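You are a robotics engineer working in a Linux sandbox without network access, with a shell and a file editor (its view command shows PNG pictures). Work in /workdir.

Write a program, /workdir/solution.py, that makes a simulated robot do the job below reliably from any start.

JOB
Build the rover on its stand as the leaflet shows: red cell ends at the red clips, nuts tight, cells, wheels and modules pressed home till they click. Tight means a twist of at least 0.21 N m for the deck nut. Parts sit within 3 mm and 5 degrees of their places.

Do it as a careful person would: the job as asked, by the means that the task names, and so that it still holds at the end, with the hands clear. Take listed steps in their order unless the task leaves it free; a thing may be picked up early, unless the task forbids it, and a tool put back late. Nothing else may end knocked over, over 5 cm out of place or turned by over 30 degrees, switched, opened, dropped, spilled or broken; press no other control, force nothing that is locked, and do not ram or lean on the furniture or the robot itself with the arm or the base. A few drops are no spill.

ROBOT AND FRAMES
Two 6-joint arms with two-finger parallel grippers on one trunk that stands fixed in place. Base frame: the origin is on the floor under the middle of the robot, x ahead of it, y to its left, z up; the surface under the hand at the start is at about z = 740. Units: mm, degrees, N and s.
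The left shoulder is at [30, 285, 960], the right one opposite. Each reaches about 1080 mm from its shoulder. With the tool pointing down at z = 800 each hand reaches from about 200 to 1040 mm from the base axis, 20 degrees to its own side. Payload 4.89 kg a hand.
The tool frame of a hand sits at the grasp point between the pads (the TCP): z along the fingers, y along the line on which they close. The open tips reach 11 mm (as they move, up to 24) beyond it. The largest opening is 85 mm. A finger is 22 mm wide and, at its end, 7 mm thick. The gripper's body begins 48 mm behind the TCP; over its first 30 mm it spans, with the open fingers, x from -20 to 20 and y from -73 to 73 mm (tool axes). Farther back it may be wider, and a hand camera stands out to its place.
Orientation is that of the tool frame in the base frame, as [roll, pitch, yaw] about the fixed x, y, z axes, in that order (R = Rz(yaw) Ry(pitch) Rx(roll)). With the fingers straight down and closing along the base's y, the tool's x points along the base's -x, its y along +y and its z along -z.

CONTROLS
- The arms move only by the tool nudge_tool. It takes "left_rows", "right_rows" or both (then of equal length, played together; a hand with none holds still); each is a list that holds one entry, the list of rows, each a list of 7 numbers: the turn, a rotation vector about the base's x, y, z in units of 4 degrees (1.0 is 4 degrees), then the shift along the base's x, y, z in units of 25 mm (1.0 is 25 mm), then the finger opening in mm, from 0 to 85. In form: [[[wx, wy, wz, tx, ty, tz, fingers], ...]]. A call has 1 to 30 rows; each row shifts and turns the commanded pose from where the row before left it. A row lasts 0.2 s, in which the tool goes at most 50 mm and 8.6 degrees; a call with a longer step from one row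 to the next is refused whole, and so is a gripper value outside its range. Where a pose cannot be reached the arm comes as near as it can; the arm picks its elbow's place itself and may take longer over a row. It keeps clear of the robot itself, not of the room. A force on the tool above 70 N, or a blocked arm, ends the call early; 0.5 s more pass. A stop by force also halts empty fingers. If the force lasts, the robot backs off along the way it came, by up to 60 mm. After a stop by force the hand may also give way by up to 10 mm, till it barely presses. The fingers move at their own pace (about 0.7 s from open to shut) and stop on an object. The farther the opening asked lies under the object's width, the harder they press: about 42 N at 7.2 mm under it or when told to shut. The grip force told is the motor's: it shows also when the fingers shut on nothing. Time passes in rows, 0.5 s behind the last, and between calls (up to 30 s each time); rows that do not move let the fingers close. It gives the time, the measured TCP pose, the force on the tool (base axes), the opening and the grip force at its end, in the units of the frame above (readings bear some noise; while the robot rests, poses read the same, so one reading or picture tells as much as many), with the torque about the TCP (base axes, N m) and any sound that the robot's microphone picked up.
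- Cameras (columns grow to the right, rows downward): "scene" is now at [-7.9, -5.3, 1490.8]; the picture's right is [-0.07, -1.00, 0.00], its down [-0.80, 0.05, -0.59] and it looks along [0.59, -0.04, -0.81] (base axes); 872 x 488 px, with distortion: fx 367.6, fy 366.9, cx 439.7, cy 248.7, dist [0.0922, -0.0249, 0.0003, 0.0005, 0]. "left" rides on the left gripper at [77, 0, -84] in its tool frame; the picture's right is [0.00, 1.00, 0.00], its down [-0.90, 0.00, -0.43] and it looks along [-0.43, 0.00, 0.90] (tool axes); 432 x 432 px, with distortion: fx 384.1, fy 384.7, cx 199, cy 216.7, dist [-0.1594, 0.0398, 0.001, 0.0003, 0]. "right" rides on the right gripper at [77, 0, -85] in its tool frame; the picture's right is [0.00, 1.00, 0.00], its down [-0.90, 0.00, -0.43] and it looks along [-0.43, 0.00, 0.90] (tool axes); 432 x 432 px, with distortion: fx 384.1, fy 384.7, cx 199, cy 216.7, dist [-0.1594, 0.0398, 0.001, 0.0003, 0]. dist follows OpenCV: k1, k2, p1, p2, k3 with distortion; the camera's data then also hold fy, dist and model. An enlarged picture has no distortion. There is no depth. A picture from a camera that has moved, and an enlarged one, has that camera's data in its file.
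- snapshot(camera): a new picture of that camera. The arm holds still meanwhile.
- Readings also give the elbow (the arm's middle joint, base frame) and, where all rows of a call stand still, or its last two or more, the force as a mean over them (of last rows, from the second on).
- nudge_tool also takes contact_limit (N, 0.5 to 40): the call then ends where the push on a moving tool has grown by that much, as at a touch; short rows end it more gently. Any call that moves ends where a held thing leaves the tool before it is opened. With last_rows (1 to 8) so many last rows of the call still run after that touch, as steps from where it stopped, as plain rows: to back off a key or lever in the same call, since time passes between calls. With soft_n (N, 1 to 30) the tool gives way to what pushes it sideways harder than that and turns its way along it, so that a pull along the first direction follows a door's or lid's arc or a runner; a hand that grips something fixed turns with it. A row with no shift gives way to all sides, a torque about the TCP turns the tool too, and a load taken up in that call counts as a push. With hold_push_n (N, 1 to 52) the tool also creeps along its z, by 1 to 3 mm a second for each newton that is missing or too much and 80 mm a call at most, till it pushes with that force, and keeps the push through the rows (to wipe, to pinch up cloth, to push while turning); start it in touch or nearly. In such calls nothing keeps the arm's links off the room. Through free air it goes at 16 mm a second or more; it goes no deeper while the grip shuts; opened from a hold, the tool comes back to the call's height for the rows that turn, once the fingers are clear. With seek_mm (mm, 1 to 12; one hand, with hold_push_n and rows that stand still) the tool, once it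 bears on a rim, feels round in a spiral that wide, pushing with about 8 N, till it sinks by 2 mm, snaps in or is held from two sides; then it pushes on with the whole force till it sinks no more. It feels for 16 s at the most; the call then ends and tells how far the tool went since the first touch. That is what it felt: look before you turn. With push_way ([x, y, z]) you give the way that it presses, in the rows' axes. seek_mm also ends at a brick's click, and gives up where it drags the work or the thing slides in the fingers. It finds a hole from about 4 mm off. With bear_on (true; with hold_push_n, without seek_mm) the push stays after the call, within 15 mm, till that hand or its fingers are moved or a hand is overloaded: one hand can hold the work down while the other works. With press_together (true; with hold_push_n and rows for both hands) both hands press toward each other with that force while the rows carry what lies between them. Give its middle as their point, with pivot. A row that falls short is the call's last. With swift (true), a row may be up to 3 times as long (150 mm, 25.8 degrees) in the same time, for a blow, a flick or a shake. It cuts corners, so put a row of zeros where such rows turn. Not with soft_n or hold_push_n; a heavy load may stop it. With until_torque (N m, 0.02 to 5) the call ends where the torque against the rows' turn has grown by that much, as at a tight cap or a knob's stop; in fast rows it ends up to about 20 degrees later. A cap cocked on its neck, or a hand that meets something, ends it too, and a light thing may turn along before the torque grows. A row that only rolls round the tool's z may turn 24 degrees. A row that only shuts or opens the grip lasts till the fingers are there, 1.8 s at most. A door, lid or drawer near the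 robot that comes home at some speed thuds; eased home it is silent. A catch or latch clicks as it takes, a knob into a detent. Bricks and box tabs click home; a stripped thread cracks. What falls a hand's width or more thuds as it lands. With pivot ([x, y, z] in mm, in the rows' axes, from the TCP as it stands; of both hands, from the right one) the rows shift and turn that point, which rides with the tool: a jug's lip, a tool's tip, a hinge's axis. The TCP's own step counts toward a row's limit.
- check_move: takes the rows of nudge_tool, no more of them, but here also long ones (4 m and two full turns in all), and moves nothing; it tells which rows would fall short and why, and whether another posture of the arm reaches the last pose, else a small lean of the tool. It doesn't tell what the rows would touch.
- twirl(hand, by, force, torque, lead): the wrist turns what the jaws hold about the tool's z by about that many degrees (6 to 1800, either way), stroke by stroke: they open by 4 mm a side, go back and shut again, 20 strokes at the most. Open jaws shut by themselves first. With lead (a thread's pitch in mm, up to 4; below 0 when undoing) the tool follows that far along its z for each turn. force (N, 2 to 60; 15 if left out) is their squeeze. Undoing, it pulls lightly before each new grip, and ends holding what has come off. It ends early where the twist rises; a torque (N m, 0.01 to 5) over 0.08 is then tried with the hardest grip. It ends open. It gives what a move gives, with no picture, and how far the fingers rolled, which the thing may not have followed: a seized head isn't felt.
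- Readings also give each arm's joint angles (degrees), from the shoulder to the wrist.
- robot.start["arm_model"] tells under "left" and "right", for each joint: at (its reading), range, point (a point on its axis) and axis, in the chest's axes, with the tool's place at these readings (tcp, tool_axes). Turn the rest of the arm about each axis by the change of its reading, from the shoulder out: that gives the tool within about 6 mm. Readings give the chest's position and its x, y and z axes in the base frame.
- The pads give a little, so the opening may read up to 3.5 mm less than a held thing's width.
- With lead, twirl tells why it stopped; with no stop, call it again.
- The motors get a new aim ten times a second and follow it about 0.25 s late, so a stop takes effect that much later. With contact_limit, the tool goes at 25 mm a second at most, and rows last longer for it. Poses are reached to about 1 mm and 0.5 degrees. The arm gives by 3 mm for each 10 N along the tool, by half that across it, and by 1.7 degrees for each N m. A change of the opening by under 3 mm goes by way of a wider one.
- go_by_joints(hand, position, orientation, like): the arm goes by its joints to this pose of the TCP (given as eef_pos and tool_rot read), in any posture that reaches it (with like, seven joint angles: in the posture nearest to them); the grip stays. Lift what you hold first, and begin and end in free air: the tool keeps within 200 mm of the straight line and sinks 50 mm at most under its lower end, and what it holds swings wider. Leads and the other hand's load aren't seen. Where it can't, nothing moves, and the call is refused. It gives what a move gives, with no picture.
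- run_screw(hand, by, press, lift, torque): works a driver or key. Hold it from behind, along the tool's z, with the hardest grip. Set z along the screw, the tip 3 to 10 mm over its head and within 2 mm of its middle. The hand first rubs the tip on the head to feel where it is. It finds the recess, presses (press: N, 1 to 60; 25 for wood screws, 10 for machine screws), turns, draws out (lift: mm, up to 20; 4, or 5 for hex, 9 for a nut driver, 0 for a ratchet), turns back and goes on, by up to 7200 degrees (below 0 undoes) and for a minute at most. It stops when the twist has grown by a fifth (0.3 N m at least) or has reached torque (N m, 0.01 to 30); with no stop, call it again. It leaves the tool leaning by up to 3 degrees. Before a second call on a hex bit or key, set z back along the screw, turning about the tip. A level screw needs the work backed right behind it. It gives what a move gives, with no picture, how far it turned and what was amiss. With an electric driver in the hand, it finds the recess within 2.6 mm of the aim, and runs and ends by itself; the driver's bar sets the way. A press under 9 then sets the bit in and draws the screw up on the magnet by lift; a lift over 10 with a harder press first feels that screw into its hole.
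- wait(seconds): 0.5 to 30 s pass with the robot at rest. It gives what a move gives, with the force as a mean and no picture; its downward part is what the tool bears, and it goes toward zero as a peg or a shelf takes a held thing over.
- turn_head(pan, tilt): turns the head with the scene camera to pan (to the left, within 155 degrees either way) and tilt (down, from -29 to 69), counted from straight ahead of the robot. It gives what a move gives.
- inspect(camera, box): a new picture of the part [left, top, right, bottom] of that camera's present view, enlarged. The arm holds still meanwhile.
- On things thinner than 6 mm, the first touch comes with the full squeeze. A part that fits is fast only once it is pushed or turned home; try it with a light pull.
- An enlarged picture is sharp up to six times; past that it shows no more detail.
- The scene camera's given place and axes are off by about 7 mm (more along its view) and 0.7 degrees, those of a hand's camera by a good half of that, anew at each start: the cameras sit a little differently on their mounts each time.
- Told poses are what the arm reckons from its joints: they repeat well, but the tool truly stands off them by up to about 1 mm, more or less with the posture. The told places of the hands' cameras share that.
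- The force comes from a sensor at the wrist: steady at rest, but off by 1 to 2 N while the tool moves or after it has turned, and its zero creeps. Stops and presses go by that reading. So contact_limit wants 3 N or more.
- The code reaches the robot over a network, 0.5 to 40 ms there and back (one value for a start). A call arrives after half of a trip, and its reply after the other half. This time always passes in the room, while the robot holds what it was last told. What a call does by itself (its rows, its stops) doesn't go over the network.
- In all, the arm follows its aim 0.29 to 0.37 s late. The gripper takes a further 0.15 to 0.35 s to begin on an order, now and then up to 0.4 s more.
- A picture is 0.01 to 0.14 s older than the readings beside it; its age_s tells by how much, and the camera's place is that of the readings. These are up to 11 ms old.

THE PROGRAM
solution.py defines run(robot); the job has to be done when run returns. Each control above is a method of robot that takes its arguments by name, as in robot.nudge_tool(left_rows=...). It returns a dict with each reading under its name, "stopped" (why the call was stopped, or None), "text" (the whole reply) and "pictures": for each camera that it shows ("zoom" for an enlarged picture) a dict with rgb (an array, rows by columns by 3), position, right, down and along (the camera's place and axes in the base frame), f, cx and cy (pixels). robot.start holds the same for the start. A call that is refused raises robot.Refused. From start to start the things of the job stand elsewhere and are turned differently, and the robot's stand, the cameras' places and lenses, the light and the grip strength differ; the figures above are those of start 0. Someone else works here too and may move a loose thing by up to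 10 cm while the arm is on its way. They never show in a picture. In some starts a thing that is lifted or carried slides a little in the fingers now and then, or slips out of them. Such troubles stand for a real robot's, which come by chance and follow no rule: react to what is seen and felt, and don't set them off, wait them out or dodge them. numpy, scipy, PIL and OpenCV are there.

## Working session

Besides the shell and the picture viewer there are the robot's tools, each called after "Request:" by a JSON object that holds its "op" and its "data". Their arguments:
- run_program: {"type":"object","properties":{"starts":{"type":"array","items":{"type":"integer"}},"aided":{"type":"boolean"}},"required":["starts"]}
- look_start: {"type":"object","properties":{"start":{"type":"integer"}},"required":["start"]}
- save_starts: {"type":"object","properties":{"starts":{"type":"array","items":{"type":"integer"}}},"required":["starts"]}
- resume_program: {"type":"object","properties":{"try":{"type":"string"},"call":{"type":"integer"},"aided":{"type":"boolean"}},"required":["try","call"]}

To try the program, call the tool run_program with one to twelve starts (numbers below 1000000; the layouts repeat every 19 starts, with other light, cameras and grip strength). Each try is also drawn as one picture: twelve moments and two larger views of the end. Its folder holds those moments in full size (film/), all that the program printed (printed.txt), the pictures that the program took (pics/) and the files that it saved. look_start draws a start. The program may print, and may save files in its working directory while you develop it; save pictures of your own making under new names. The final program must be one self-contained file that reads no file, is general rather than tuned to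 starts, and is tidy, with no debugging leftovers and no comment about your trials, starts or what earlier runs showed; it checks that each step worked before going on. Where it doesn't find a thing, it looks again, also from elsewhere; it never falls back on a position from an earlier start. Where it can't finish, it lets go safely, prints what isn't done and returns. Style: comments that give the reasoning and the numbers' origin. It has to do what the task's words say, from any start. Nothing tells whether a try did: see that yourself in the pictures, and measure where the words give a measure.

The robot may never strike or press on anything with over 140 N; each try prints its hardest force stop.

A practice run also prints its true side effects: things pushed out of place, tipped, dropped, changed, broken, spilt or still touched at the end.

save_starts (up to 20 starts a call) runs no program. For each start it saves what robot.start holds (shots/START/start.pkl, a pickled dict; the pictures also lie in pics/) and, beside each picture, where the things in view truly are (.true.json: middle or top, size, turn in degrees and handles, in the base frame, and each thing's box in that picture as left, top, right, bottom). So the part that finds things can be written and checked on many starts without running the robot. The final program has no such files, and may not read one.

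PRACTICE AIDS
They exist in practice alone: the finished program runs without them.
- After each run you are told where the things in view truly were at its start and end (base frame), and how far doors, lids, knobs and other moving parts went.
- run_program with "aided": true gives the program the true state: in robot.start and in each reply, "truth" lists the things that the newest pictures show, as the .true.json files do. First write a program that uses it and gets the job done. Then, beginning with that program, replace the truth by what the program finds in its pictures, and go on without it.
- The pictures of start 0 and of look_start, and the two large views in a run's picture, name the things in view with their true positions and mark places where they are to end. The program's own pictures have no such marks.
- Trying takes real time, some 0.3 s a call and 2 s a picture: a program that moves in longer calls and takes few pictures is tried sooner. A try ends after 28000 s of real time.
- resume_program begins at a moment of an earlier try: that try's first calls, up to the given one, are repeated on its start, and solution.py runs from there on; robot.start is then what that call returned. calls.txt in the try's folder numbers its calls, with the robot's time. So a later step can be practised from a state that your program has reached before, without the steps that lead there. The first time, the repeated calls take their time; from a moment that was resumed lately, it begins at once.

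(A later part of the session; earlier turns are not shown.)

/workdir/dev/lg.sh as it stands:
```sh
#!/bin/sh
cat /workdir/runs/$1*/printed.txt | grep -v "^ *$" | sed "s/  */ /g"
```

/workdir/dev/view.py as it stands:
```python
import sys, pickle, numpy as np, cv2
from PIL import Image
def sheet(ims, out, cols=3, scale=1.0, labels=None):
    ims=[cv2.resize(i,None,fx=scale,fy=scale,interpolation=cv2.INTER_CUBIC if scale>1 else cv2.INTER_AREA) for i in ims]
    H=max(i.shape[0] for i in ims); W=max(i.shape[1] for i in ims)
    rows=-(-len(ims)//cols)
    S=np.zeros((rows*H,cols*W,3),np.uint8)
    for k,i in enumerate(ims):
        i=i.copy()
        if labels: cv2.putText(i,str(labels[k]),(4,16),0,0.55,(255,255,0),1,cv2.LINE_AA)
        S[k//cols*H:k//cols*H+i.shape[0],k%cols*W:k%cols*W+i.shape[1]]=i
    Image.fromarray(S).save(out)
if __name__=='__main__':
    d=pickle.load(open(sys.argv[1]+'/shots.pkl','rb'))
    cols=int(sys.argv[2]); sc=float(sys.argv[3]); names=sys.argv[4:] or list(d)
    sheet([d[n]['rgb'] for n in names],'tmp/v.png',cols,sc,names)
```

```bash
cd /workdir && sed -n 1,240p src/60_build.py
```

```text
# ------------------------------------------------------------------------------------ the build

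PITCH, TIGHT = 1.25, 0.3        # the studs are M8; the twist (N m) has a margin over the 0.21 asked
PUSH = 9                        # enough for every click; the mat slides from 11 N, a gripped part from 15
ATTEMPTS = 8                    # for each part


def places():
    """The places in the order of the leaflet's steps, in the rover's frame."""
    studs, corners = (STUD_X, -STUD_X), [(x, side) for side in (1, -1) for x in (STUD_X, -STUD_X)]
    return [
        *(Place(SPACER, frame((x, 0, 10)), 50, 60, 25) for x in studs),
        *(Place(CELL, frame((x, 0, 9)), 20, 0) for x in (CELL_X, -CELL_X)),
        Place(LINE, frame((-105.2, 0, 0)), 14, 0),
        *(Place(MOTOR, frame((x, side * POCKET_Y, 10), turn(EZ * (90 - 90 * side))), 15, 15, 4) for x, side in corners),
        Place(DECK, frame((0, 0, DECK_Z)), 30, 15, 8),
        *(Place(NUT, frame((x, 0, DECK_TOP + 7)), 24, 0, 13) for x in studs),
        *(Place(WHEEL, frame((x, side * 65, 10), turn(EX * 90)), 20, 60, way=-side * EY) for x, side in corners),
        Place(BOARD, frame((0, 0, DECK_TOP)), 14, 0),
        Place(BEACON, frame((94, 0, DECK_TOP)), 14, 0),
        Place(SONAR, frame((-94, 0, DECK_TOP)), 14, 0),
    ]


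class Builder:
    def __init__(self, robot):
        self.robot, self.readings = robot, dict(robot.start)
        self.arms = [Arm(robot, side, self.readings) for side in ('left', 'right')]     # the busy one first
        self.arms[0].other, self.arms[1].other = self.arms[::-1]
        self.bench = self.wide = self.held = None       # held: the plan by which the load was taken
        self.scene_mount, self.scene_gains = np.eye(4), np.ones(3)
        self.failed = []

    # ---- getting about

    def is_free(self, arm, way):
        """Whether the hand, its load and the arm keep clear of everything along a route."""
        # The floor counts as 36 mm higher: a part not yet seen may stand that tall.
        obstacles = self.bench.things() + FLOOR.at(shifted(self.bench.rover, 36 * EZ))
        width, neighbour = arm.width if arm.load else max(arm.width, arm.opening), arm.other.body(arm.other.joints)
        return all(clearance(obstacles, width, pose) >= 7 and arm.clears(joints, obstacles, neighbour)
                   and (not arm.load or gap(obstacles, arm.load.kind, pose @ arm.load.pose) >= 7)
                   for pose, joints in way)

    def find_way(self, arm, goal):
        """Routes up, across and down to a pose, or None.  A load is carried low, in case it slips."""
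        start = arm.pose
        for height, detour in itertools.product((20, 40, 60, 85, 120, 170, 240), (0, 1, 2)):
            corners = [shifted(pose, EZ * max(0, self.bench.rover[2, 3] + height - pose[2, 3])) for pose in (start, goal)]
            if detour == 1:                             # set the hand upright for the way across
                corners[1:1] = [frame(pose[:3, 3], swing(pose[:3, 2], -EZ) @ pose[:3, :3]) for pose in corners]
            if detour == 2:                             # go by the middle of the table
                middle = self.bench.rover[:3, 3] + (-60, 100 * arm.sign, height)
                corners.insert(1, frame(middle, swing(start[:3, 2], -EZ) @ start[:3, :3]))
            legs, joints = [], arm.joints
            for a, b in zip([start, *corners], [*corners, goal]):
                legs.append(arm.route(a, b, joints, 30))
                if legs[-1] is None:
                    break
                joints = legs[-1][-1][1]
            if legs[-1] and self.is_free(arm, sum(legs[1:-1], [])):
                return [[pose for pose, _ in leg] for leg in legs]
        return None

    def travel(self, arm, goal, opening=None):
        legs = self.find_way(arm, goal)
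        if not legs:
            raise Trouble(f'there is no free way for the {arm.side} arm')
        for number, leg in enumerate(legs):
            if number == 1 and opening is not None:
                arm.opening = opening
            if number == 1 or np.abs(twist_between(arm.pose, leg[-1])).max() > 2:
                arm.follow(leg)

    def use(self, arm):
        """Clear the table for one arm: the other waits out to its side."""
        if np.linalg.norm(arm.other.pose[:3, 3] - arm.other.aside[:3, 3]) > 20:
            self.travel(arm.other, arm.other.aside)
        self.arms = [arm, arm.other]

    def raise_hands(self):
        """Both hands high and ahead of their shoulders, where they hide nothing from the head."""
        for arm in self.arms:
            goal = frame((560, arm.sign * 330, 1150), pointing())
            if self.bench:
                self.travel(arm, goal)
            else:
                arm.line(goal)

    # ---- looking

    def zoom(self, centre, xs, ys, zs):
        """An enlarged view from the head of a region round a point."""
        pixels = self.wide.project(centre + np.array(list(itertools.product(xs, ys, zs))))
        box = np.clip([pixels.min(0) - 5, pixels.max(0) + 5], 0, self.wide.size).astype(int).ravel().tolist()
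        return View(self.robot.inspect(camera='scene', box=box)['pictures']['zoom'], self.scene_mount, self.scene_gains)

    def overview(self):
        """Views of the mat's two halves and of the table round them."""
        return [self.zoom(self.bench.rover[:3, 3], (-280, 230), (-60 * side, 540 * side), (TABLE_Z, 0)) for side in (1, -1)]

    def find_rover(self):
        """Find the chassis and the leaflet from the head, turning it if need be; give the view."""
        for head in (None, (0, 55), (25, 55), (-25, 55), (0, 40)):
            if head:
                self.robot.turn_head(pan=head[0], tilt=head[1])
            self.wide = View(self.robot.snapshot(camera='scene')['pictures']['scene'])
            spots = self.wide.on_level(blobs(self.wide, PLATE, None), PLATE_HEIGHT)
            for spot in spots[np.linalg.norm(spots[:, :2] - (600, 0), axis=1) < 400][:2]:
                view = self.zoom(spot, (-150, 400), (-250, 250), (TABLE_Z, 120))
                rover, score = find_chassis(view)
                if score > LIKELY:
                    self.scene_gains = mat_gains(view, rover)
                    view.balance(self.scene_gains)
                    self.bench = Bench(rover, find_leaflet(view, rover))
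                    return view
        raise Trouble('the chassis is not to be seen')

    def touch_plate(self, arm):
        """Feel the height of the plate with shut fingers, in its bare middle."""
        above = frame(self.bench.rover[:3, 3] + EZ * (fingertip(0) + 20), self.bench.rover[:3, :3] @ pointing())
        self.travel(arm, above, opening=0)
        if not arm.feel(shifted(above, -40 * EZ), step=2):
            raise Trouble('the plate was not felt')
        height = arm.pose[2, 3] - fingertip(0)
        arm.line(shifted(arm.pose, 60 * EZ))
        return height

    def calibrate_hand(self, arm, first):
        """Find how a hand's camera sits, from views of the chassis; the first hand also places the rover.

        Turning the hand between views tells the camera's place from the rover's; shifting it tells their turns apart.
        """
        self.use(arm)
        rover, views = self.bench.rover, []
        spread = (0.3, 0.3, 2, 20, 20, 3) if first else (0.1, 0.1, 0.1, 0.7, 0.7, 0.7)
        for distance, y, yaw, tilt in ((300, 0, 0, -20), (240, 70, 0, 10), (240, -70, 0, 10), (240, 0, -75 * arm.sign, 0),
                                       (240, 0, 75 * arm.sign, 0), (240, 0, 150 * arm.sign, -10)):
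            pose = arm.facing(rover[:3, 3] + y * EY, distance, pointing(yaw, tilt))
            if not self.find_way(arm, pose):
                continue
            self.travel(arm, pose, opening=85)
            views.append(arm.look())
            if len(views) == 1:
                arm.gains = mat_gains(views[0], rover)
                views[0].balance(arm.gains)
                seen, score = find_chassis(views[0])
                rover = seen if score > LIKELY else rover
            rover, arm.mount, match = calibrate(views, rover, self.bench.rover, spread, (12, 9, 6, 4, 2.5, 1.5))
        if first and match > 0.3:
            self.bench.rover = rover
            self.bench.rover = shifted(rover, EZ * (self.touch_plate(arm) - rover[2, 3]))
            spread = (0.3, 0.3, 2, 20, 20, 0.05)
        rover, arm.mount, match = calibrate(views, rover, self.bench.rover, spread, (3, 2, 1.5, 1, 0.7))
        if match < 0.3:
            raise Trouble(f'the {arm.side} camera does not make out the chassis')
        if first:
            self.bench.rover = rover
        return views

    def prepare(self):
        """Find the rover, calibrate the three cameras on it and find all parts."""
        self.raise_hands()
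        views = [self.find_rover(), *self.overview()]
        seen = self.bench.rover
        for arm in self.arms:                           # clear of the other arm's work, and of the walls
            arm.aside = frame((350, seen[1, 3] + arm.sign * 500, 1050), pointing())
            arm.parked = arm.body(arm.solve(arm.aside))
        self.arms.sort(key=lambda arm: -arm.sign * seen[1, 3])
        close = [view for k, arm in enumerate(list(self.arms)) for view in self.calibrate_hand(arm, k == 0)]
        for view in views:
            view.pose = shifted(view.pose, self.bench.rover[:3, 3] - seen[:3, 3])
        self.scene_mount = calibrate(views, self.bench.rover, self.bench.rover, (0.01,) * 6, (4, 3, 2, 1.5, 1), 2)[1]
        self.bench.leaflet = find_leaflet(views[0], self.bench.rover)
        self.bench.search(views[1:])
        self.bench.search(close[1::2])
        self.hunt(KINDS, lambda: not any(map(self.bench.missing, KINDS)))

    def survey(self):
        """Look over the whole table again from the head, and give up parts that have plainly gone."""
        self.raise_hands()
        views = self.overview()
        self.bench.follow_rover(views, None, 16)
        for part in list(self.bench.loose):
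            others = self.bench.things(but=part).near(part.middle(), 200)
            spread = resting_spread(part.pose, part.kind, 2, 2)
            scores = [settle([view], part.kind, part.pose, others, spread)[1]
                      for view in views if shown(view, part.kind, part.pose, others) > 0.8]
            if max(scores, default=1) < 0.1:
                self.bench.lose(part)
        return views

    def peer(self, point, distance, yaws=(0, 60, -60, 120, -120)):
        """A view of a point through one hand's camera, in a list; empty if no hand gets there."""
        arms = sorted(self.arms, key=lambda arm: -arm.sign * (point[1] - self.bench.rover[1, 3]) - 150 * (arm is self.arms[0]))
        for yaw, tilt, arm in itertools.product(yaws, (5, -20, 25), arms):
            pose = arm.facing(point, distance, pointing(yaw, tilt))
            joints = arm.solve(pose)
            if joints is not None and arm.clears(joints, self.bench.things(), arm.other.parked):
                self.use(arm)
                if self.find_way(arm, pose):
                    self.travel(arm, pose, opening=85)
                    return [arm.look()]
        return []

    def hunt(self, kinds, enough):
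        """Look for missing parts: at the doubtful places, from the head, then all over the table."""
        grid = [(x, side * y, MAT_Z) for side in (1, -1) for y in (110, 330, 550) for x in (-190, -10, 170)]
        visited = []
        for spot in [None, *apply(self.bench.rover, grid)]:
            for _ in range(3 if spot is None else 1):
                doubts = [part for part in self.bench.doubts if part.kind in kinds and self.bench.missing(part.kind)
                          and not any(part.kind is other.kind and part.overlaps(other) for other in visited)]
                if doubts and not enough():
                    visited.append(max(doubts, key=lambda part: part.score))
                    self.bench.search(self.peer(visited[-1].middle(), 280 if visited[-1].score == 1 else 200))
            if enough():
                break
            self.bench.search(self.survey() if spot is None else self.peer(spot, 260))
        self.bench.doubts = [part for part in self.bench.doubts if self.bench.missing(part.kind) and part not in visited]

    # ---- choosing

    def choose(self, place):
        """The best plan among the loose parts of that kind, or None."""
        best = None
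        for part in sorted(self.bench.parts(place.kind), key=lambda p: np.linalg.norm(p.middle() - place.pose[:3, 3])):
            plan = Planner(self.bench, part, self.failed).plan(place, self.arms)
            if plan and (best is None or plan.cost < best.cost):
                best = plan
            if best and best.cost < 8 + place.slant / 5:
                break
        return best

    def relay(self, part):
        """A plan that lays a part out in the open, as nearly the right way up as may be, or None."""
        kind, planner = part.kind, Planner(self.bench, part, self.failed)
        spots = apply(self.bench.rover, [(x, y, MAT_Z) for x in range(-160, 101, 20) for y in range(-380, 381, 20)])
```

```bash
cd /workdir && sed -n 240,480p src/60_build.py; cat dev/debug.py
```

```text
        spots = apply(self.bench.rover, [(x, y, MAT_Z) for x in range(-160, 101, 20) for y in range(-380, 381, 20)])
        obstacles = self.bench.things() + planner.floor.only(FLOOR.paints == WOOD)
        room = np.minimum(obstacles.distances(spots).min(0), self.bench.on_mat(spots) + 30) - kind.radius
        costs = np.linalg.norm(spots - part.middle(), axis=1) + np.abs(spots[:, 1]) + 15 * np.maximum(0, 60 - room)
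        for up, spot in itertools.product(kind.ups, spots[np.argsort(costs)[[0, 8]]]):
            pose = kind.resting(up, 0, spot)
            if up is kind.ups[0] or Part(kind, pose).tipped() < part.tipped() - 30:
                turns = [inverse(pose) @ kind.resting(up, yaw, spot) @ twin for yaw in range(0, 360, 30) for twin in kind.twins]
                turns = np.unique(np.round(turns, 4) + 0.0, axis=0)
                plan = planner.plan(Place(kind, pose, 12, 60, turns=turns), self.arms)
                if plan:
                    return plan
        return None

    def make_room(self, kind):
        """No part of this kind can go straight to its place: lay one out, or else one that is in its way."""
        parts = self.bench.parts(kind)
        near = [other for other in self.bench.loose for part in parts
                if other.kind is not kind and gap(other.solid(), kind, part.pose) < 35]
        for part in parts + near:
            plan = self.relay(part)
            if plan:
                plan = self.take(plan)
                return self.lay(plan.arm, plan.put)
        for part in parts:                              # it may have been seen wrongly from afar
            for view in self.peer(part.middle(), 170, np.roll((0, 60, -60, 120, -120), len(self.failed))):
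                self.bench.measure(view, part)
        self.failed.append((None, np.eye(4)))
        raise Trouble(f'there is no way to grasp the {kind.name}')

    # ---- handling

    def take(self, plan):
        """Look at the part from just above it and grasp it; give the plan as it was carried out."""
        arm, part = plan.arm, plan.part
        self.use(arm)
        self.failed.append((arm, plan.pick))
        for _ in range(4):
            self.travel(arm, plan.hover, plan.opening)
            view = arm.look()
            if not self.bench.measure(view, part):
                self.failed.pop()
                raise Trouble(f'the {part.kind.name} is not where it was')
            for other in list(self.bench.loose):
                if other is not part and gap(other.solid(), part.kind, part.pose) < 45:
                    self.bench.measure(view, other)
            self.bench.search([view])
            plan = Planner(self.bench, part, self.failed[:-1]).plan(plan.place, [arm], hovering=True)
            if not plan:
                raise Trouble(f'the {part.kind.name} cannot be grasped as it lies')
            if turned(plan.hover, arm.pose) < 8 and np.linalg.norm(plan.hover[:3, 3] - arm.pose[:3, 3]) < 12:
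                break
        else:
            self.travel(arm, plan.hover, plan.opening)
        if arm.opening != plan.opening:
            arm.grip(plan.opening)
        arm.trim(plan.hover, 0.4)
        if arm.feel(plan.pick, step=3) and np.linalg.norm(arm.pose[:3, 3] - plan.pick[:3, 3]) > 2:
            raise Trouble(f'something is in the way to the {part.kind.name}')
        # The pads centre the part and square it up; only the other errors of the hand's pose stay.
        hand = twisted(plan.pick, twist_between(plan.pick, arm.pose) * (0, 1, 0, 1, 0, 1))
        arm.grip(plan.width - 10)
        if not plan.fits(arm.width):
            raise Trouble(f'the {part.kind.name} is not in the fingers')
        self.bench.loose.remove(part)
        arm.load, self.held = Part(part.kind, inverse(hand) @ part.pose), plan
        if plan.slide.any():
            arm.line(shifted(arm.pose, plan.slide), 6)
        return plan

    def let_go(self, arm):
        """Open a little and draw the fingers back; give the part as it should lie now."""
        part, arm.load = Part(arm.load.kind, arm.pose @ arm.load.pose), None
        arm.grip(arm.width + PLAY)
        arm.line(backed(arm.pose, HOVER), 8)
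        return part

    def lay(self, arm, pose):
        """Set the load down with the hand at about that pose; a touch tells the height."""
        self.travel(arm, shifted(pose, 14 * EZ))
        arm.feel(shifted(pose, -3 * EZ), step=1.5)
        part = self.let_go(arm)
        self.bench.loose.append(part)
        self.bench.measure(arm.look(), part)

    def sight(self, arm):
        """Measure the load in the fingers and the rover in one picture, so that the camera's errors cancel."""
        view, load, built = arm.look(), arm.load, self.bench.built().at(self.bench.rover)
        kind, taken, shaded = load.kind, arm.pose @ load.pose, view.shaded()
        shaded.set_mat(MAT.at(self.bench.rover))
        # How deep it sits is known from the grasp far better than one picture can tell.
        spread = stiffness_of(load.pose, kind, (0.5, 2, 0.7, 1.5, 0.7, 0.2))
        best = Part(kind, *settle([shaded], kind, taken, built, spread, (3, 2, 1.5, 1, 0.7, 0.5)))
        if best.score < LIKELY or np.linalg.norm(best.middle() - apply(taken, kind.middle)) > 1.6 or turned(best.pose, taken) > 3:
            # It has slid: downward most likely, and it may have swivelled between the pads.
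            closing, found = arm.pose[:3, 1], [Part(kind, best.pose, 0.85 * best.score)]
            level = frame(arm.pose[:3, 3] + fingertip(arm.width) * arm.pose[:3, 2],
                          np.array([unit(np.cross(closing, EZ)), closing, EZ]).T)
            for drop, swivel in itertools.product((0, 4, 8), (0, -15, 15)):
                guess = frame(-drop * EZ, turn(swivel * EY)) @ inverse(level) @ taken
                spread = stiffness_of(guess, kind, (1, 10, 1, 1, 0.7, 3))
                found.append(Part(kind, *settle([shaded], kind, level @ guess, built, spread, (4, 3, 2, 1.5, 1, 0.7, 0.5))))
            best = max(found, key=lambda part: part.score)
        if best.score < 0.1:
            raise Trouble(f'the {kind.name} is not seen in the fingers')
        load.pose, load.score = inverse(arm.pose) @ best.pose, best.score
        if self.bench.follow_rover([view], best.solid(), 4) < LIKELY:
            if self.bench.follow_rover([view], best.solid(), 16) < LIKELY:
                raise Trouble('the rover is not where it was')

    def insert(self, arm, place, put):
        """Bring the load home from just short of its place; give whether it may be let go."""
        def short():
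            return (put[:3, 3] - arm.pose[:3, 3]) @ place.way

        arm.trim(place.short(put, place.travel - 2))
        arm.clicked = False
        arm.feel(place.short(put, -1), step=1.2)
        if place.catch:
            if short() > (place.catch if place.kind is NUT else 1.5):
                arm.press(place.way, 8, seek_mm=4)
            return short() < place.catch
        for force, options in ((PUSH, {}), (PUSH, {'seek_mm': 4}), (PUSH + 5, {})):
            if arm.clicked and (options or force > PUSH):
                break
            arm.press(place.way, force, **options)
        return arm.clicked

    def tighten(self, arm):
        """Run down the nut between the fingers till it takes the twist; give whether it does."""
        arm.load = None
        arm.grip(arm.width + PLAY)
        arm.line(backed(arm.pose, 2))                   # the open fingers must pass over the peg and the header
        for _ in range(5):                              # the thread is six turns long, and a call does two or three
            stopped = arm.call('twirl', hand=arm.side, by=1800, lead=PITCH, torque=TIGHT)['stopped']
            if stopped:
                break
        arm.opening = arm.width
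        arm.line(backed(arm.pose, HOVER), 8)
        return bool(stopped) and 'twist' in stopped

    def inspect(self, arm, part):
        """Measure a part just fitted; give it as it really sits, in the base frame, and whether that is right."""
        kind, views = part.kind, [arm.look()]
        for again in (True, False):
            self.bench.follow_rover(views[-1:], part.solid().at(self.bench.rover), 4)
            wanted, built = self.bench.rover @ part.pose, self.bench.built().at(self.bench.rover)
            # Its stud or pocket holds it sideways; what can go wrong is its height and its tilt.
            spread = stiffness_of(part.pose, kind, (5, 5, 2, 0.5, 0.5, 3))
            seen = Part(kind, *settle(views, kind, wanted, built, spread, (5, 4, 2.5, 1.5, 1, 0.7)))
            right = seen.score > 0.12 and np.linalg.norm(seen.pose[:3, 3] - wanted[:3, 3]) < 1.8 and turned(seen.pose, wanted) < 4
            if right or not again:
                return seen, right
            views += self.peer(apply(wanted, kind.middle), 170, (60, -60, 0))

    def seat(self, plan, place):
        """Fit the load in a place of the rover."""
        arm, kind, target = plan.arm, place.kind, place.pose @ plan.turn
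        self.travel(arm, plan.place.short(plan.put, place.travel))
        for _ in range(3):
            self.sight(arm)
            there, put = place.at(self.bench.rover), self.bench.rover @ target @ inverse(arm.load.pose)
            if turned(put, plan.put) > 5 and Planner(self.bench, plan.part).entry(plan.width, there, put) < 0.5:
                raise Trouble(f'the {kind.name} sits too crooked in the fingers')
            if self.insert(arm, there, put):
                break
            arm.line(there.short(put, place.travel), 4)
        else:
            raise Trouble(f'the {kind.name} does not go home')
        part = Part(kind, target)
        if kind is NUT:
            if not self.tighten(arm):
                print('a nut did not take the twist')
        else:
            self.let_go(arm)
        if place.catch:
            seen, right = self.inspect(arm, part)
            if not right:
                self.bench.loose.append(seen)
                raise Trouble(f'the {kind.name} does not sit right')
        self.bench.fitted.append(part)

    def recover(self):
        """After a mishap: set down what the hand still holds, and draw it back."""
        arm = self.arms[0]
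        arm.grip(arm.opening)                           # empty fingers close now
        if arm.load and self.held.fits(arm.width):
            return self.lay(arm, shifted(self.held.pick, self.held.slide))
        if arm.load:
            self.bench.lose(Part(arm.load.kind, arm.pose @ arm.load.pose))
            arm.load = None
        arm.grip(max(arm.opening, arm.width + PLAY))
        if arm.pose[2, 3] < self.bench.rover[2, 3] + 80:
            arm.line(backed(arm.pose, HOVER), 8)

    def mount(self, place):
        """Find a part for this place and fit it, going about it anew after each mishap."""
        kind, self.failed = place.kind, []
        for attempt in range(ATTEMPTS):
            try:
                if attempt:
                    self.recover()
                self.hunt([kind], lambda: self.bench.parts(kind))
                if not self.bench.parts(kind):
                    break
                plan = self.choose(place.at(self.bench.rover))
                if plan:
                    return self.seat(self.take(plan), place)
                self.make_room(kind)
            except Trouble as trouble:
                print(f'{kind.name}: {trouble}')
        raise Trouble(f'no {kind.name} could be fitted')

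    def build(self):
        todo = places()
        try:
            self.prepare()
            while todo:
                self.mount(todo[0])
                todo.pop(0)
            print('The rover is built.')
        except (Trouble, self.robot.Refused) as trouble:
            print(f'Giving up: {trouble}.  Not done:', ', '.join(place.kind.name for place in todo))
        for step in ([self.recover] if todo and self.bench else []) + [self.raise_hands]:
            try:
                step()
            except (Trouble, self.robot.Refused) as trouble:
                print(f'While clearing the hands: {trouble}')


def run(robot):
    Builder(robot).build()


# ======================= development hooks (not part of the final program)
import pickle, time, traceback, sys
np.set_printoptions(precision=2, suppress=True, linewidth=200, legacy='1.25')
_B, _views, _t0, _calls, _truth, _print = [None], [], time.time(), [0], [None], print
def log(*a):
    b = _B[0]
    _print(f'[{b.readings["time_s"]:.0f} {time.time()-_t0:.0f}s c{_calls[0]}]', *[round(x, 2) if isinstance(x, float) else x for x in a], flush=True)
_notes = []
def print(*a): log('PRINT', *a); _notes.append(' '.join(map(str, a))[:110])
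def fmt(T): return f"{T[:3,3]} r{turn_vector(T[:3,:3])}"
def _extra(reply):
    return ' | '.join(x for x in reply['text'].split('\n') if x and not x.startswith(('left_','right_','chest','head','time_s','left j','right j','truth')))
_call = Arm.call
_goal = [None]
def call(self, control, **kw):
    r = _call(self, control, **kw); e = _extra(r)
    if e or r['stopped'] or 'hold_push_n' in kw:
        st = 'TOUCH' if 'as much as was asked' in str(r['stopped']) else str(r['stopped']).split('; the commanded')[0]
        off = '' if _goal[0] is None else f'off {self.pose[:3,3] - _goal[0][:3,3]}'
        log('   ', control[:5], *[f'{k[:4]}={v}' for k, v in kw.items() if 'rows' not in k and k not in ('push_way', 'hand')], off, 'F', self.force, 'w', self.width, st, '::', e.replace(str(r['stopped']), '')[:300])
    return r
Arm.call = call
def _snap():
    b = _B[0].bench
    return b and dict(rover=b.rover, leaflet=b.leaflet, loose=[(p.kind.name, p.pose, p.score) for p in b.loose], fitted=[(p.kind.name, p.pose) for p in b.fitted])
def _keep(v, tag, **more):
    _views.append(dict(tag=tag, view=v, before=_snap(), truth=_truth[0], **more)); return v
_look = Arm.look
def look(self):
    return _keep(_look(self), sys._getframe(1).f_code.co_name, side=self.side, tool=self.pose, width=self.width, gains=self.gains, load=self.load and (self.load.kind.name, self.load.pose))
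Arm.look = look
_zoom = Builder.zoom
Builder.zoom = lambda self, *a: _keep(_zoom(self, *a), 'scene', gains=self.scene_gains)
def _wrap(cls, name, show):
    f = getattr(cls, name)
    def g(self, *a, **k):
        pre = show(self, a, None, None); t = time.time()
        r = f(self, *a, **k); show(self, a, (r, time.time() - t), pre); return r
    setattr(cls, name, g)
def _m(self, a, r, pre):
    if r is None: return a[1].pose
    log(f'  v{len(_views)-1} measure', a[1].kind.name, r[0], a[1].score, 'at', apply(inverse(self.rover), a[1].middle()).round(1), 'moved', (a[1].middle() - apply(pre, a[1].kind.middle)).round(1), 'tipped', a[1].tipped())
    _views[-1].setdefault('fits', []).append((a[1].kind.name, a[1].pose))
_wrap(Bench, 'measure', _m)
def _p(self, a, r, pre):
    if r is None: return
    P = r[0]; yaw = lambda T: round(np.degrees(np.arctan2(-T[1,0], -T[0,0])))
    log(f'  plan {self.part.kind.name} {r[1]:.1f}s', P and f'cost {P.cost:.1f} {P.arm.side} w{P.width} o{P.opening} lean {lean(P.pick):.0f}/{lean(P.put):.0f} yaw {yaw(P.pick)}/{yaw(P.put)} mid {apply(inverse(P.pick), self.part.middle()).round(0)} slide {P.slide.round(0)}')
_wrap(Planner, 'plan', _p)
def _s(self, a, r, pre):
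    arm = a[0]
    if r is None: return arm.load.pose, self.bench.rover
    k = arm.load.kind
    log(f'  v{len(_views)-1} sight', k.name, 'w', arm.width, 'score', arm.load.score, 'load moved', (apply(arm.load.pose, k.middle) - apply(pre[0], k.middle)).round(2), 'turned', turn_vector(arm.load.pose[:3,:3] @ pre[0][:3,:3].T).round(1), 'rover', twist_between(pre[1], self.bench.rover)[2:5].round(2))
    _views[-1]['fits'] = [(k.name, arm.pose @ arm.load.pose)]; _views[-1]['rover'] = self.bench.rover
_wrap(Builder, 'sight', _s)
def _i(self, a, r, pre):
    _goal[0] = a[2] if r is None else None
    if r: log('  insert', a[1].kind.name, r[0], 'off', a[0].pose[:3,3] - a[2][:3,3])
_wrap(Builder, 'insert', _i)
def _c(self, a, r, pre):
    if r is None: return
    seen, right = r[0]; t = twist_between(self.bench.rover @ a[1].pose, seen.pose)
    log(f'  v{len(_views)-1} inspect', seen.kind.name, right, seen.score, t.round(1)); _views[-1]['fits'] = [(seen.kind.name, seen.pose)]; _views[-1]['rover'] = self.bench.rover
_wrap(Builder, 'inspect', _c)
_wrap(Builder, 'mount', lambda self, a, r, pre: r or log('====', a[0].kind.name))
_cal = calibrate
def calibrate(*a, **k):
    r = _cal(*a, **k); log('  calibrate', len(a[0]), fmt(r[0]), 'mount', fmt(r[1]), r[2]); return r
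def _f(self, a, r, pre):
    if r is None: return len(self.loose)
    missing = [k.name for k in KINDS if self.missing(k)]
    if missing or self.loose[pre:]:
        log(f'  v{len(_views)-1} search {r[1]:.1f}s', *[f'{p.kind.name} {p.score:.2f}{apply(inverse(self.rover), p.middle()).round().astype(int)}' + ('T' if p.tipped() > 45 else '') for p in self.loose[pre:]], 'MISSING', missing)
        _views[-1].setdefault('fits', []).extend((p.kind.name, p.pose) for p in self.loose[pre:])
_wrap(Bench, 'search', _f)
_init = Builder.__init__
def init(self, robot):
    class Counting:
        def __getattr__(s, name):
            x = getattr(robot, name)
            if not callable(x) or name == 'Refused': return x
            def f(**k):
                _calls[0] += 1; r = x(**k); _truth[0] = r.get('truth'); return r
            return f
    _B[0] = self; _init(self, Counting())
Builder.__init__ = init
_run = run
def run(robot):
    try:
        _run(robot)
        if _B[0].bench: _B[0].zoom(_B[0].bench.rover[:3, 3], (-125, 110), (-90, 90), (-20, 60))
    except Exception: traceback.print_exc(file=sys.stdout); _notes.append(traceback.format_exc()[-300:])
    for d in _views:
        v = d.pop('view'); d.update(rgb=v.raw, told=v.told, pose=v.pose, f=v.f, centre=v.centre)
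    pickle.dump(_views, open('views.pkl', 'wb'))
    log('end')
    _print(' ' * 3000); _print(*_notes[-8:], sep='\n')
```

```bash
cd /workdir && dev/lg.sh 010_start4 | cut -c1-260 | head -150
```

```text
[13 36s c9] calibrate 1 [592.5 -54.34 780.5 ] r[ 0.12 0.18 -0.02] mount [-0.01 0.89 -4.1 ] r[-0.54 -0.26 -0.23] 0.62
[17 42s c11] calibrate 2 [585.51 -52.49 780.72] r[0.23 0.18 0.58] mount [-0.07 -2.74 -9.68] r[-0.34 0.1 -0.87] 0.62
[19 47s c13] calibrate 3 [585.38 -52.74 782.09] r[0.39 0.18 0.11] mount [ 0.21 -1.66 -10.67] r[-0.3 -0.03 -0.32] 0.6
[23 55s c15] calibrate 4 [585.22 -50.26 781.98] r[0.2 0.24 0.07] mount [ 3.01 -1.82 -10.73] r[-0.3 -0.1 -0.33] 0.61
[28 65s c17] calibrate 5 [585.3 -50.39 782.43] r[0.21 0.08 0.06] mount [ 3.1 -2.24 -11.24] r[-0.44 -0.14 -0.35] 0.6
[37 83s c19] nudge cont=4 F [-0.2 -0.7 0. ] w 0.0 TOUCH :: 
[38 87s c20] calibrate 5 [585.26 -50.39 781. ] r[0.25 0.18 0.11] mount [ 2.9 -2.07 -10.02] r[-0.26 -0.1 -0.39] 0.6
[48 111s c23] calibrate 1 [585.35 -50.36 781.07] r[0.24 0.2 0.1 ] mount [-1.57 -5.74 -2.61] r[-0.13 0.27 -0.19] 0.67
[52 122s c25] calibrate 2 [585.51 -50.36 781.77] r[0.24 0.22 0.12] mount [-1.37 -4.53 -2.84] r[-0.02 0.23 -0.31] 0.62
[55 130s c27] calibrate 3 [585.77 -50.36 781.77] r[0.23 0.2 0.2 ] mount [-1.94 -4.12 -2.55] r[ 0.03 0.33 -0.31] 0.61
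[59 142s c29] calibrate 4 [585.02 -49.99 781.65] r[0.26 0.17 0.21] mount [-1.54 -5.05 -2.92] r[-0.03 0.32 -0.31] 0.6
[65 159s c31] calibrate 5 [585.09 -50. 781.71] r[0.2 0.16 0.19] mount [-1.33 -5.12 -3.04] r[-0.07 0.28 -0.31] 0.6
[65 165s c31] calibrate 5 [585.08 -50. 781.57] r[0.22 0.17 0.18] mount [-1.28 -5.11 -2.93] r[-0.05 0.27 -0.3 ] 0.59
[65 167s c31] calibrate 3 [585.26 -50.39 781. ] r[0.25 0.18 0.11] mount [4.81 4.95 9.83] r[ 0.05 -0.49 -0.04] 0.56
[65 196s c31] v12 search 26.1s deck 0.64[ 102 -271 -16] motor 0.68[ -80 -163 -21] motor 0.67[-135 -163 -21] motor 0.65[-135 163 -22] motor 0.65[-80 163 -22] cell 0.50[ 24 180 -23] cell 0.49[ 75 89 -22] controller 0.46[-37 240 -22] line sensor 0.42[ 47 -162 -24
[65 196s c31] ==== spacer
[65 198s c31] plan spacer 1.9s cost 5.5 left w16 o32 lean 0/0 yaw 0/0 mid [ 0. 0. 23.] slide [0. 0. 0.]
[88 235s c33] v13 measure spacer True 0.62 at [-11.5 158.9 -20.9] moved [-0.1 -0.2 0.8] tipped 1.37
[88 236s c33] v13 measure cell True 0.51 at [ 23.4 179.3 -21.9] moved [-0.7 -0.4 0.9] tipped 0.25
[88 238s c33] v13 measure sonar True 0.52 at [ -0.4 111.4 -14. ] moved [-0.2 -0. 0.6] tipped 0.25
[88 238s c33] plan spacer 0.7s cost 5.6 left w16 o32 lean 1/0 yaw 0/0 mid [ 0. 0. 23.] slide [0. 0. 0.]
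[104 279s c42] v14 sight spacer w 15.9 score 0.31 load moved [ 0.12 -0.51 0.01] turned [ 0. -0.5 0. ] rover [ 0.07 -0.38 -0.04]
[110 296s c47] nudge cont=4 off [-0.22 -0.73 44.11] F [-0.1 0.7 0.7] w 15.9 TOUCH :: 
[119 348s c48] nudge hold=8 seek=4 off [-2.02 -0.73 0.31] F [0.2 0.7 1.3] w 15.9 stopped in row 8 (left hand): it sank and bears again, or is held from two sides :: the left tool went since the first touch: [-1.9, -0.6, -0.6] | 
[120 354s c49] insert spacer True off [-2.12 -0.63 0.41]
[123 363s c52] v15 inspect spacer True 0.44 [-0.1 -1.8 -0. -0. -0. -0.6]
[123 363s c52] ==== spacer
[123 364s c52] plan spacer 1.0s cost 5.5 left w16 o32 lean 0/0 yaw 0/0 mid [ 0. 0. 23.] slide [0. 0. 0.]
[129 378s c55] v16 measure spacer True 0.69 at [-161.7 -7.7 -20.9] moved [0.5 0.1 0.6] tipped 1.11
[129 379s c55] plan spacer 0.9s cost 5.6 left w16 o32 lean 1/0 yaw 0/0 mid [ 0. -0. 23.] slide [0. 0. 0.]
[142 414s c64] v17 sight spacer w 15.9 score 0.47 load moved [ 0.57 -0.66 0.03] turned [-0. -0.6 -0. ] rover [-0.05 0.03 0.47]
[156 456s c70] nudge cont=4 off [-0.1 -0.28 0.6 ] F [ 0.2 -1.1 0.7] w 15.9 TOUCH :: 
[156 456s c70] insert spacer True off [-0.1 -0.28 0.6 ]
[159 465s c73] v18 inspect spacer True 0.36 [-0. -2.2 -0. 0. -0. -0.1]
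[159 465s c73] ==== cell
[159 465s c73] plan cell 0.5s cost 5.3 left w18 o34 lean 0/0 yaw -78/90 mid [ 0. -0. 18.] slide [0. 0. 0.]
[165 478s c77] v19 measure cell True 0.66 at [ 74.9 89. -22.3] moved [-0.7 -0.1 -0.1] tipped 0.58
[165 478s c77] v19 measure cell True 0.67 at [ 24. 180.3 -21.8] moved [0.4 0.6 0.1] tipped 0.37
[165 479s c77] v19 measure sonar True 0.52 at [ -0. 111.7 -14. ] moved [ 0.2 -0.2 0. ] tipped 0.23
[165 480s c77] plan cell 0.2s cost 5.3 left w18 o34 lean 1/0 yaw -78/90 mid [-0. 0. 18.] slide [0. 0. 0.]
[186 523s c87] v20 sight cell w 17.6 score 0.61 load moved [ 1.14 -0.14 0.07] turned [ 0. -0.4 -0.2] rover [ 0.16 0.02 -0.42]
[192 549s c92] nudge cont=4 off [ 0.46 -0.16 11.54] F [-0.5 0.1 -0.4] w 17.6 TOUCH :: 
[194 560s c93] nudge hold=9 off [0.46 0.54 1.94] F [-1.4 3. 5.1] w 17.6 None :: 
[197 573s c95] nudge hold=9 seek=4 off [ 0.36 0.64 -0.66] F [0.5 0.8 1.5] w 17.6 stopped in row 6 (left hand): it sank and bears again, or is held from two sides :: the left tool went since the first touch: [-0.1, 0.2, -2.2] | heard: snap | 
[198 577s c96] insert cell True off [ 0.36 0.64 -0.66]
[201 585s c98] ==== cell
[201 585s c98] plan cell 0.2s cost 5.6 left w18 o34 lean 0/0 yaw -79/90 mid [ 0. -0. 20.] slide [0. 0. 0.]
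[207 599s c100] v21 measure cell True 0.6 at [ 24.9 180.9 -21.9] moved [ 0.4 0.2 -0.1] tipped 1.12
[207 601s c100] v21 measure controller False 0.46 at [-35.8 240.9 -21.6] moved [0. 0. 0.] tipped 0.05
[207 601s c100] v21 measure sonar True 0.52 at [ 0.3 112.1 -14. ] moved [0. 0. 0.] tipped 0.23
[207 602s c100] v21 search 0.9s MISSING ['controller']
[207 602s c100] plan cell 0.2s cost 5.7 left w18 o34 lean 1/0 yaw -79/90 mid [ 0. 0. 20.] slide [0. 0. 0.]
[229 654s c110] v22 sight cell w 17.6 score 0.52 load moved [ 1.04 -0.24 0.08] turned [ 0. -0.2 -0.2] rover [-0.11 0.34 0.75]
[236 690s c115] nudge cont=4 off [ 0.23 -0.42 6.74] F [ 0.2 -0.2 -0.7] w 17.6 TOUCH :: 
[238 704s c116] nudge hold=9 off [ 0.33 -0.42 2.24] F [-1.1 -1.7 7. ] w 17.6 None :: 
[240 720s c118] nudge hold=9 seek=4 off [ 0.43 -0.42 1.14] F [0. 0.8 1.2] w 17.6 stopped in row 5 (left hand): it sank and bears again, or is held from two sides :: the left tool went since the first touch: [-0.1, 0.0, -1.1] | heard: snap | 
[242 726s c119] insert cell True off [ 0.43 -0.42 1.14]
[245 736s c121] ==== line sensor
[245 736s c121] plan line sensor 0.2s cost 5.4 right w56 o72 lean 0/0 yaw 176/0 mid [ 0. -0. 17.] slide [0. 0. 0.]
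[257 763s c125] v23 measure line sensor False 0.42 at [ 45.8 -162.2 -24.5] moved [0. 0. 0.] tipped 0.05
[257 763s c125] PRINT line sensor: the line sensor is not where it was
[267 783s c130] v24 search 0.6s line sensor 0.56[ 44 -161 -24] MISSING ['controller']
[267 783s c130] plan line sensor 0.1s cost 4.6 right w56 o72 lean 0/0 yaw 172/0 mid [ 0. 0. 17.] slide [0. 0. 0.]
[274 794s c132] v25 measure line sensor False 0.56 at [ 43.5 -161.2 -24.5] moved [0. 0. 0.] tipped 0.06
[274 794s c132] PRINT line sensor: the line sensor is not where it was
[284 811s c137] v26 search 0.9s line sensor 0.52[ 46 -108 -25] MISSING ['controller']
[284 811s c137] plan line sensor 0.2s cost 6.6 right w56 o66 lean 0/0 yaw 173/0 mid [ 0. -0. 17.] slide [0. 0. 0.]
[291 821s c139] v27 measure line sensor False 0.52 at [ 46. -107.6 -24.7] moved [0. 0. 0.] tipped 0.1
[291 821s c139] PRINT line sensor: the line sensor is not where it was
[301 838s c144] v28 search 0.5s line sensor 0.56[ 46 -108 -25] MISSING ['controller']
[301 838s c144] plan line sensor 0.1s cost 6.6 right w56 o66 lean 0/0 yaw 173/0 mid [ 0. -0. 17.] slide [0. 0. 0.]
[308 851s c146] v29 measure line sensor False 0.56 at [ 45.8 -108.1 -24.7] moved [0. 0. 0.] tipped 0.05
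[308 851s c146] PRINT line sensor: the line sensor is not where it was
[318 869s c151] v30 search 0.7s line sensor 0.56[ 46 -108 -25] MISSING ['controller']
[318 869s c151] plan line sensor 0.1s cost 6.6 right w56 o66 lean 0/0 yaw 173/0 mid [ 0. -0. 17.] slide [0. 0. 0.]
[325 882s c153] v31 measure line sensor False 0.56 at [ 45.7 -108. -24.7] moved [0. 0. 0.] tipped 0.04
[325 882s c153] PRINT line sensor: the line sensor is not where it was
[336 902s c158] v32 search 0.8s line sensor 0.55[ 46 -108 -25] MISSING ['controller']
[336 902s c158] plan line sensor 0.2s cost 6.6 right w56 o66 lean 0/0 yaw 173/0 mid [ 0. 0. 17.] slide [0. 0. 0.]
[342 923s c160] v33 measure line sensor False 0.55 at [ 45.9 -107.9 -24.7] moved [0. 0. 0.] tipped 0.04
[342 923s c160] PRINT line sensor: the line sensor is not where it was
[354 956s c165] v34 search 1.0s line sensor 0.56[ 46 -108 -25] MISSING ['controller']
[354 956s c165] plan line sensor 0.2s cost 6.6 right w56 o66 lean 0/0 yaw 173/0 mid [ 0. -0. 17.] slide [0. 0. 0.]
[361 977s c167] v35 measure line sensor False 0.56 at [ 46.2 -108. -24.7] moved [0. 0. 0.] tipped 0.05
[361 977s c167] PRINT line sensor: the line sensor is not where it was
[373 1000s c172] v36 search 0.9s line sensor 0.58[ 46 -108 -25] MISSING ['controller']
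[373 1000s c172] plan line sensor 0.2s cost 6.6 right w56 o66 lean 0/0 yaw 173/0 mid [ 0. -0. 17.] slide [0. 0. 0.]
[379 1018s c174] v37 measure line sensor False 0.58 at [ 45.9 -108. -24.7] moved [0. 0. 0.] tipped 0.05
[379 1018s c174] PRINT line sensor: the line sensor is not where it was
[379 1018s c174] PRINT Giving up: no line sensor could be fitted. Not done: line sensor, motor, motor, motor, motor, deck, nut, nut, wheel, wheel, wheel, wheel, controller, beacon, sonar
[393 1052s c180] end
line sensor: the line sensor is not where it was
line sensor: the line sensor is not where it was
line sensor: the line sensor is not where it was
line sensor: the line sensor is not where it was
line sensor: the line sensor is not where it was
line sensor: the line sensor is not where it was
line sensor: the line sensor is not where it was
Giving up: no line sensor could be fitted. Not done: line sensor, motor, motor, motor, motor, deck, nut, nut,
```

```bash
cd /workdir && cat dev/load.py dev/show.py
```

```text
import glob, pickle, sys, time, json
sys.path.insert(0,'/workdir/dev')
for f in sorted(glob.glob('/workdir/src/*.py')): exec(compile(open(f).read(), f, 'exec'))
from view import sheet
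np.set_printoptions(precision=2, suppress=True, linewidth=170, legacy="1.25")
def overlay(view, solid, others=None, k=2, reach=1.0, alledges=False):
    im = cv2.resize(view.raw, None, fx=k, fy=k, interpolation=cv2.INTER_CUBIC)
    def dot(p,c): cv2.circle(im, tuple(int(round(x*16)) for x in (p+.5)*k-.5), 14, c, -1, cv2.LINE_AA, 4)
    if alledges:
        P,_,_ = solid.edges(view.eye, 3/view.scale(solid.poses[0,:3,3])); px = view.project(P)
        vis = solid.cast(view.eye, view.rays(px))[0] > np.linalg.norm(P-view.eye,axis=1)-.6
        for p in px[vis]: dot(p,(255,255,0))
        return im
    o = Outline(view, solid, reach, others)
    for p,a in zip(o.pixels,o.agreement()): dot(p, (0,255,0) if a>.3 else (255,0,255))
    return im
def fmt(T): return f"{T[:3,3]} r{turn_vector(T[:3,:3])}"
KIND={k.name:k for k in KINDS}
def log(*a): print(*a)
def view_of(d):
    T=d['told']; v=View(dict(right=T[:3,0],down=T[:3,1],along=T[:3,2],position=T[:3,3],f=d['f'],cx=d['centre'][0],cy=d['centre'][1],rgb=d['rgb']),inverse(T)@d['pose'],d['gains'],fingers(np.clip(d['width'],0,85)).at(d['tool']) if 'tool' in d else None)
    return v
def bench_from(d):
    s=d['before']; b=Bench(s['rover'],s['leaflet']); b.loose=[Part(KIND[n],p,c) for n,p,c in s['loose']]; b.fitted=[Part(KIND[n],p) for n,p in s['fitted']]; return b
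def views_of(run): return pickle.load(open(glob.glob(f'/workdir/runs/{run}*/views.pkl')[0],'rb'))
# dev/show.py RUN cols scale idx... [raw]: pictures with fitted outlines -> tmp/v.png
exec(open('/workdir/dev/load.py').read())
raw='raw' in sys.argv; a=[x for x in sys.argv if x!='raw']
D=views_of(a[1]); ims=[]; idx=[int(x) for x in a[4:]] or range(len(D))
for i in idx:
    d=D[i]; v=view_of(d); S=sum(KIND[n].solid.at(p) for n,p in d.get('fits',[]))
    if 'rover' in d: S=S+bench_from(d).built().at(d['rover'])
    ims.append(overlay(v,S,k=2) if S!=0 and not raw else cv2.resize(v.raw,None,fx=2,fy=2,interpolation=cv2.INTER_CUBIC))
sheet(ims,'/workdir/tmp/v.png',int(a[2]),float(a[3])/2,[f"{i} {D[i]['tag']}" for i in idx])
```

```bash
cd /workdir && export OMP_NUM_THREADS=1 && python3 dev/show.py 010_start4 3 1.2 21 23 25 26 27 29 raw
```

```text
(no output)
```

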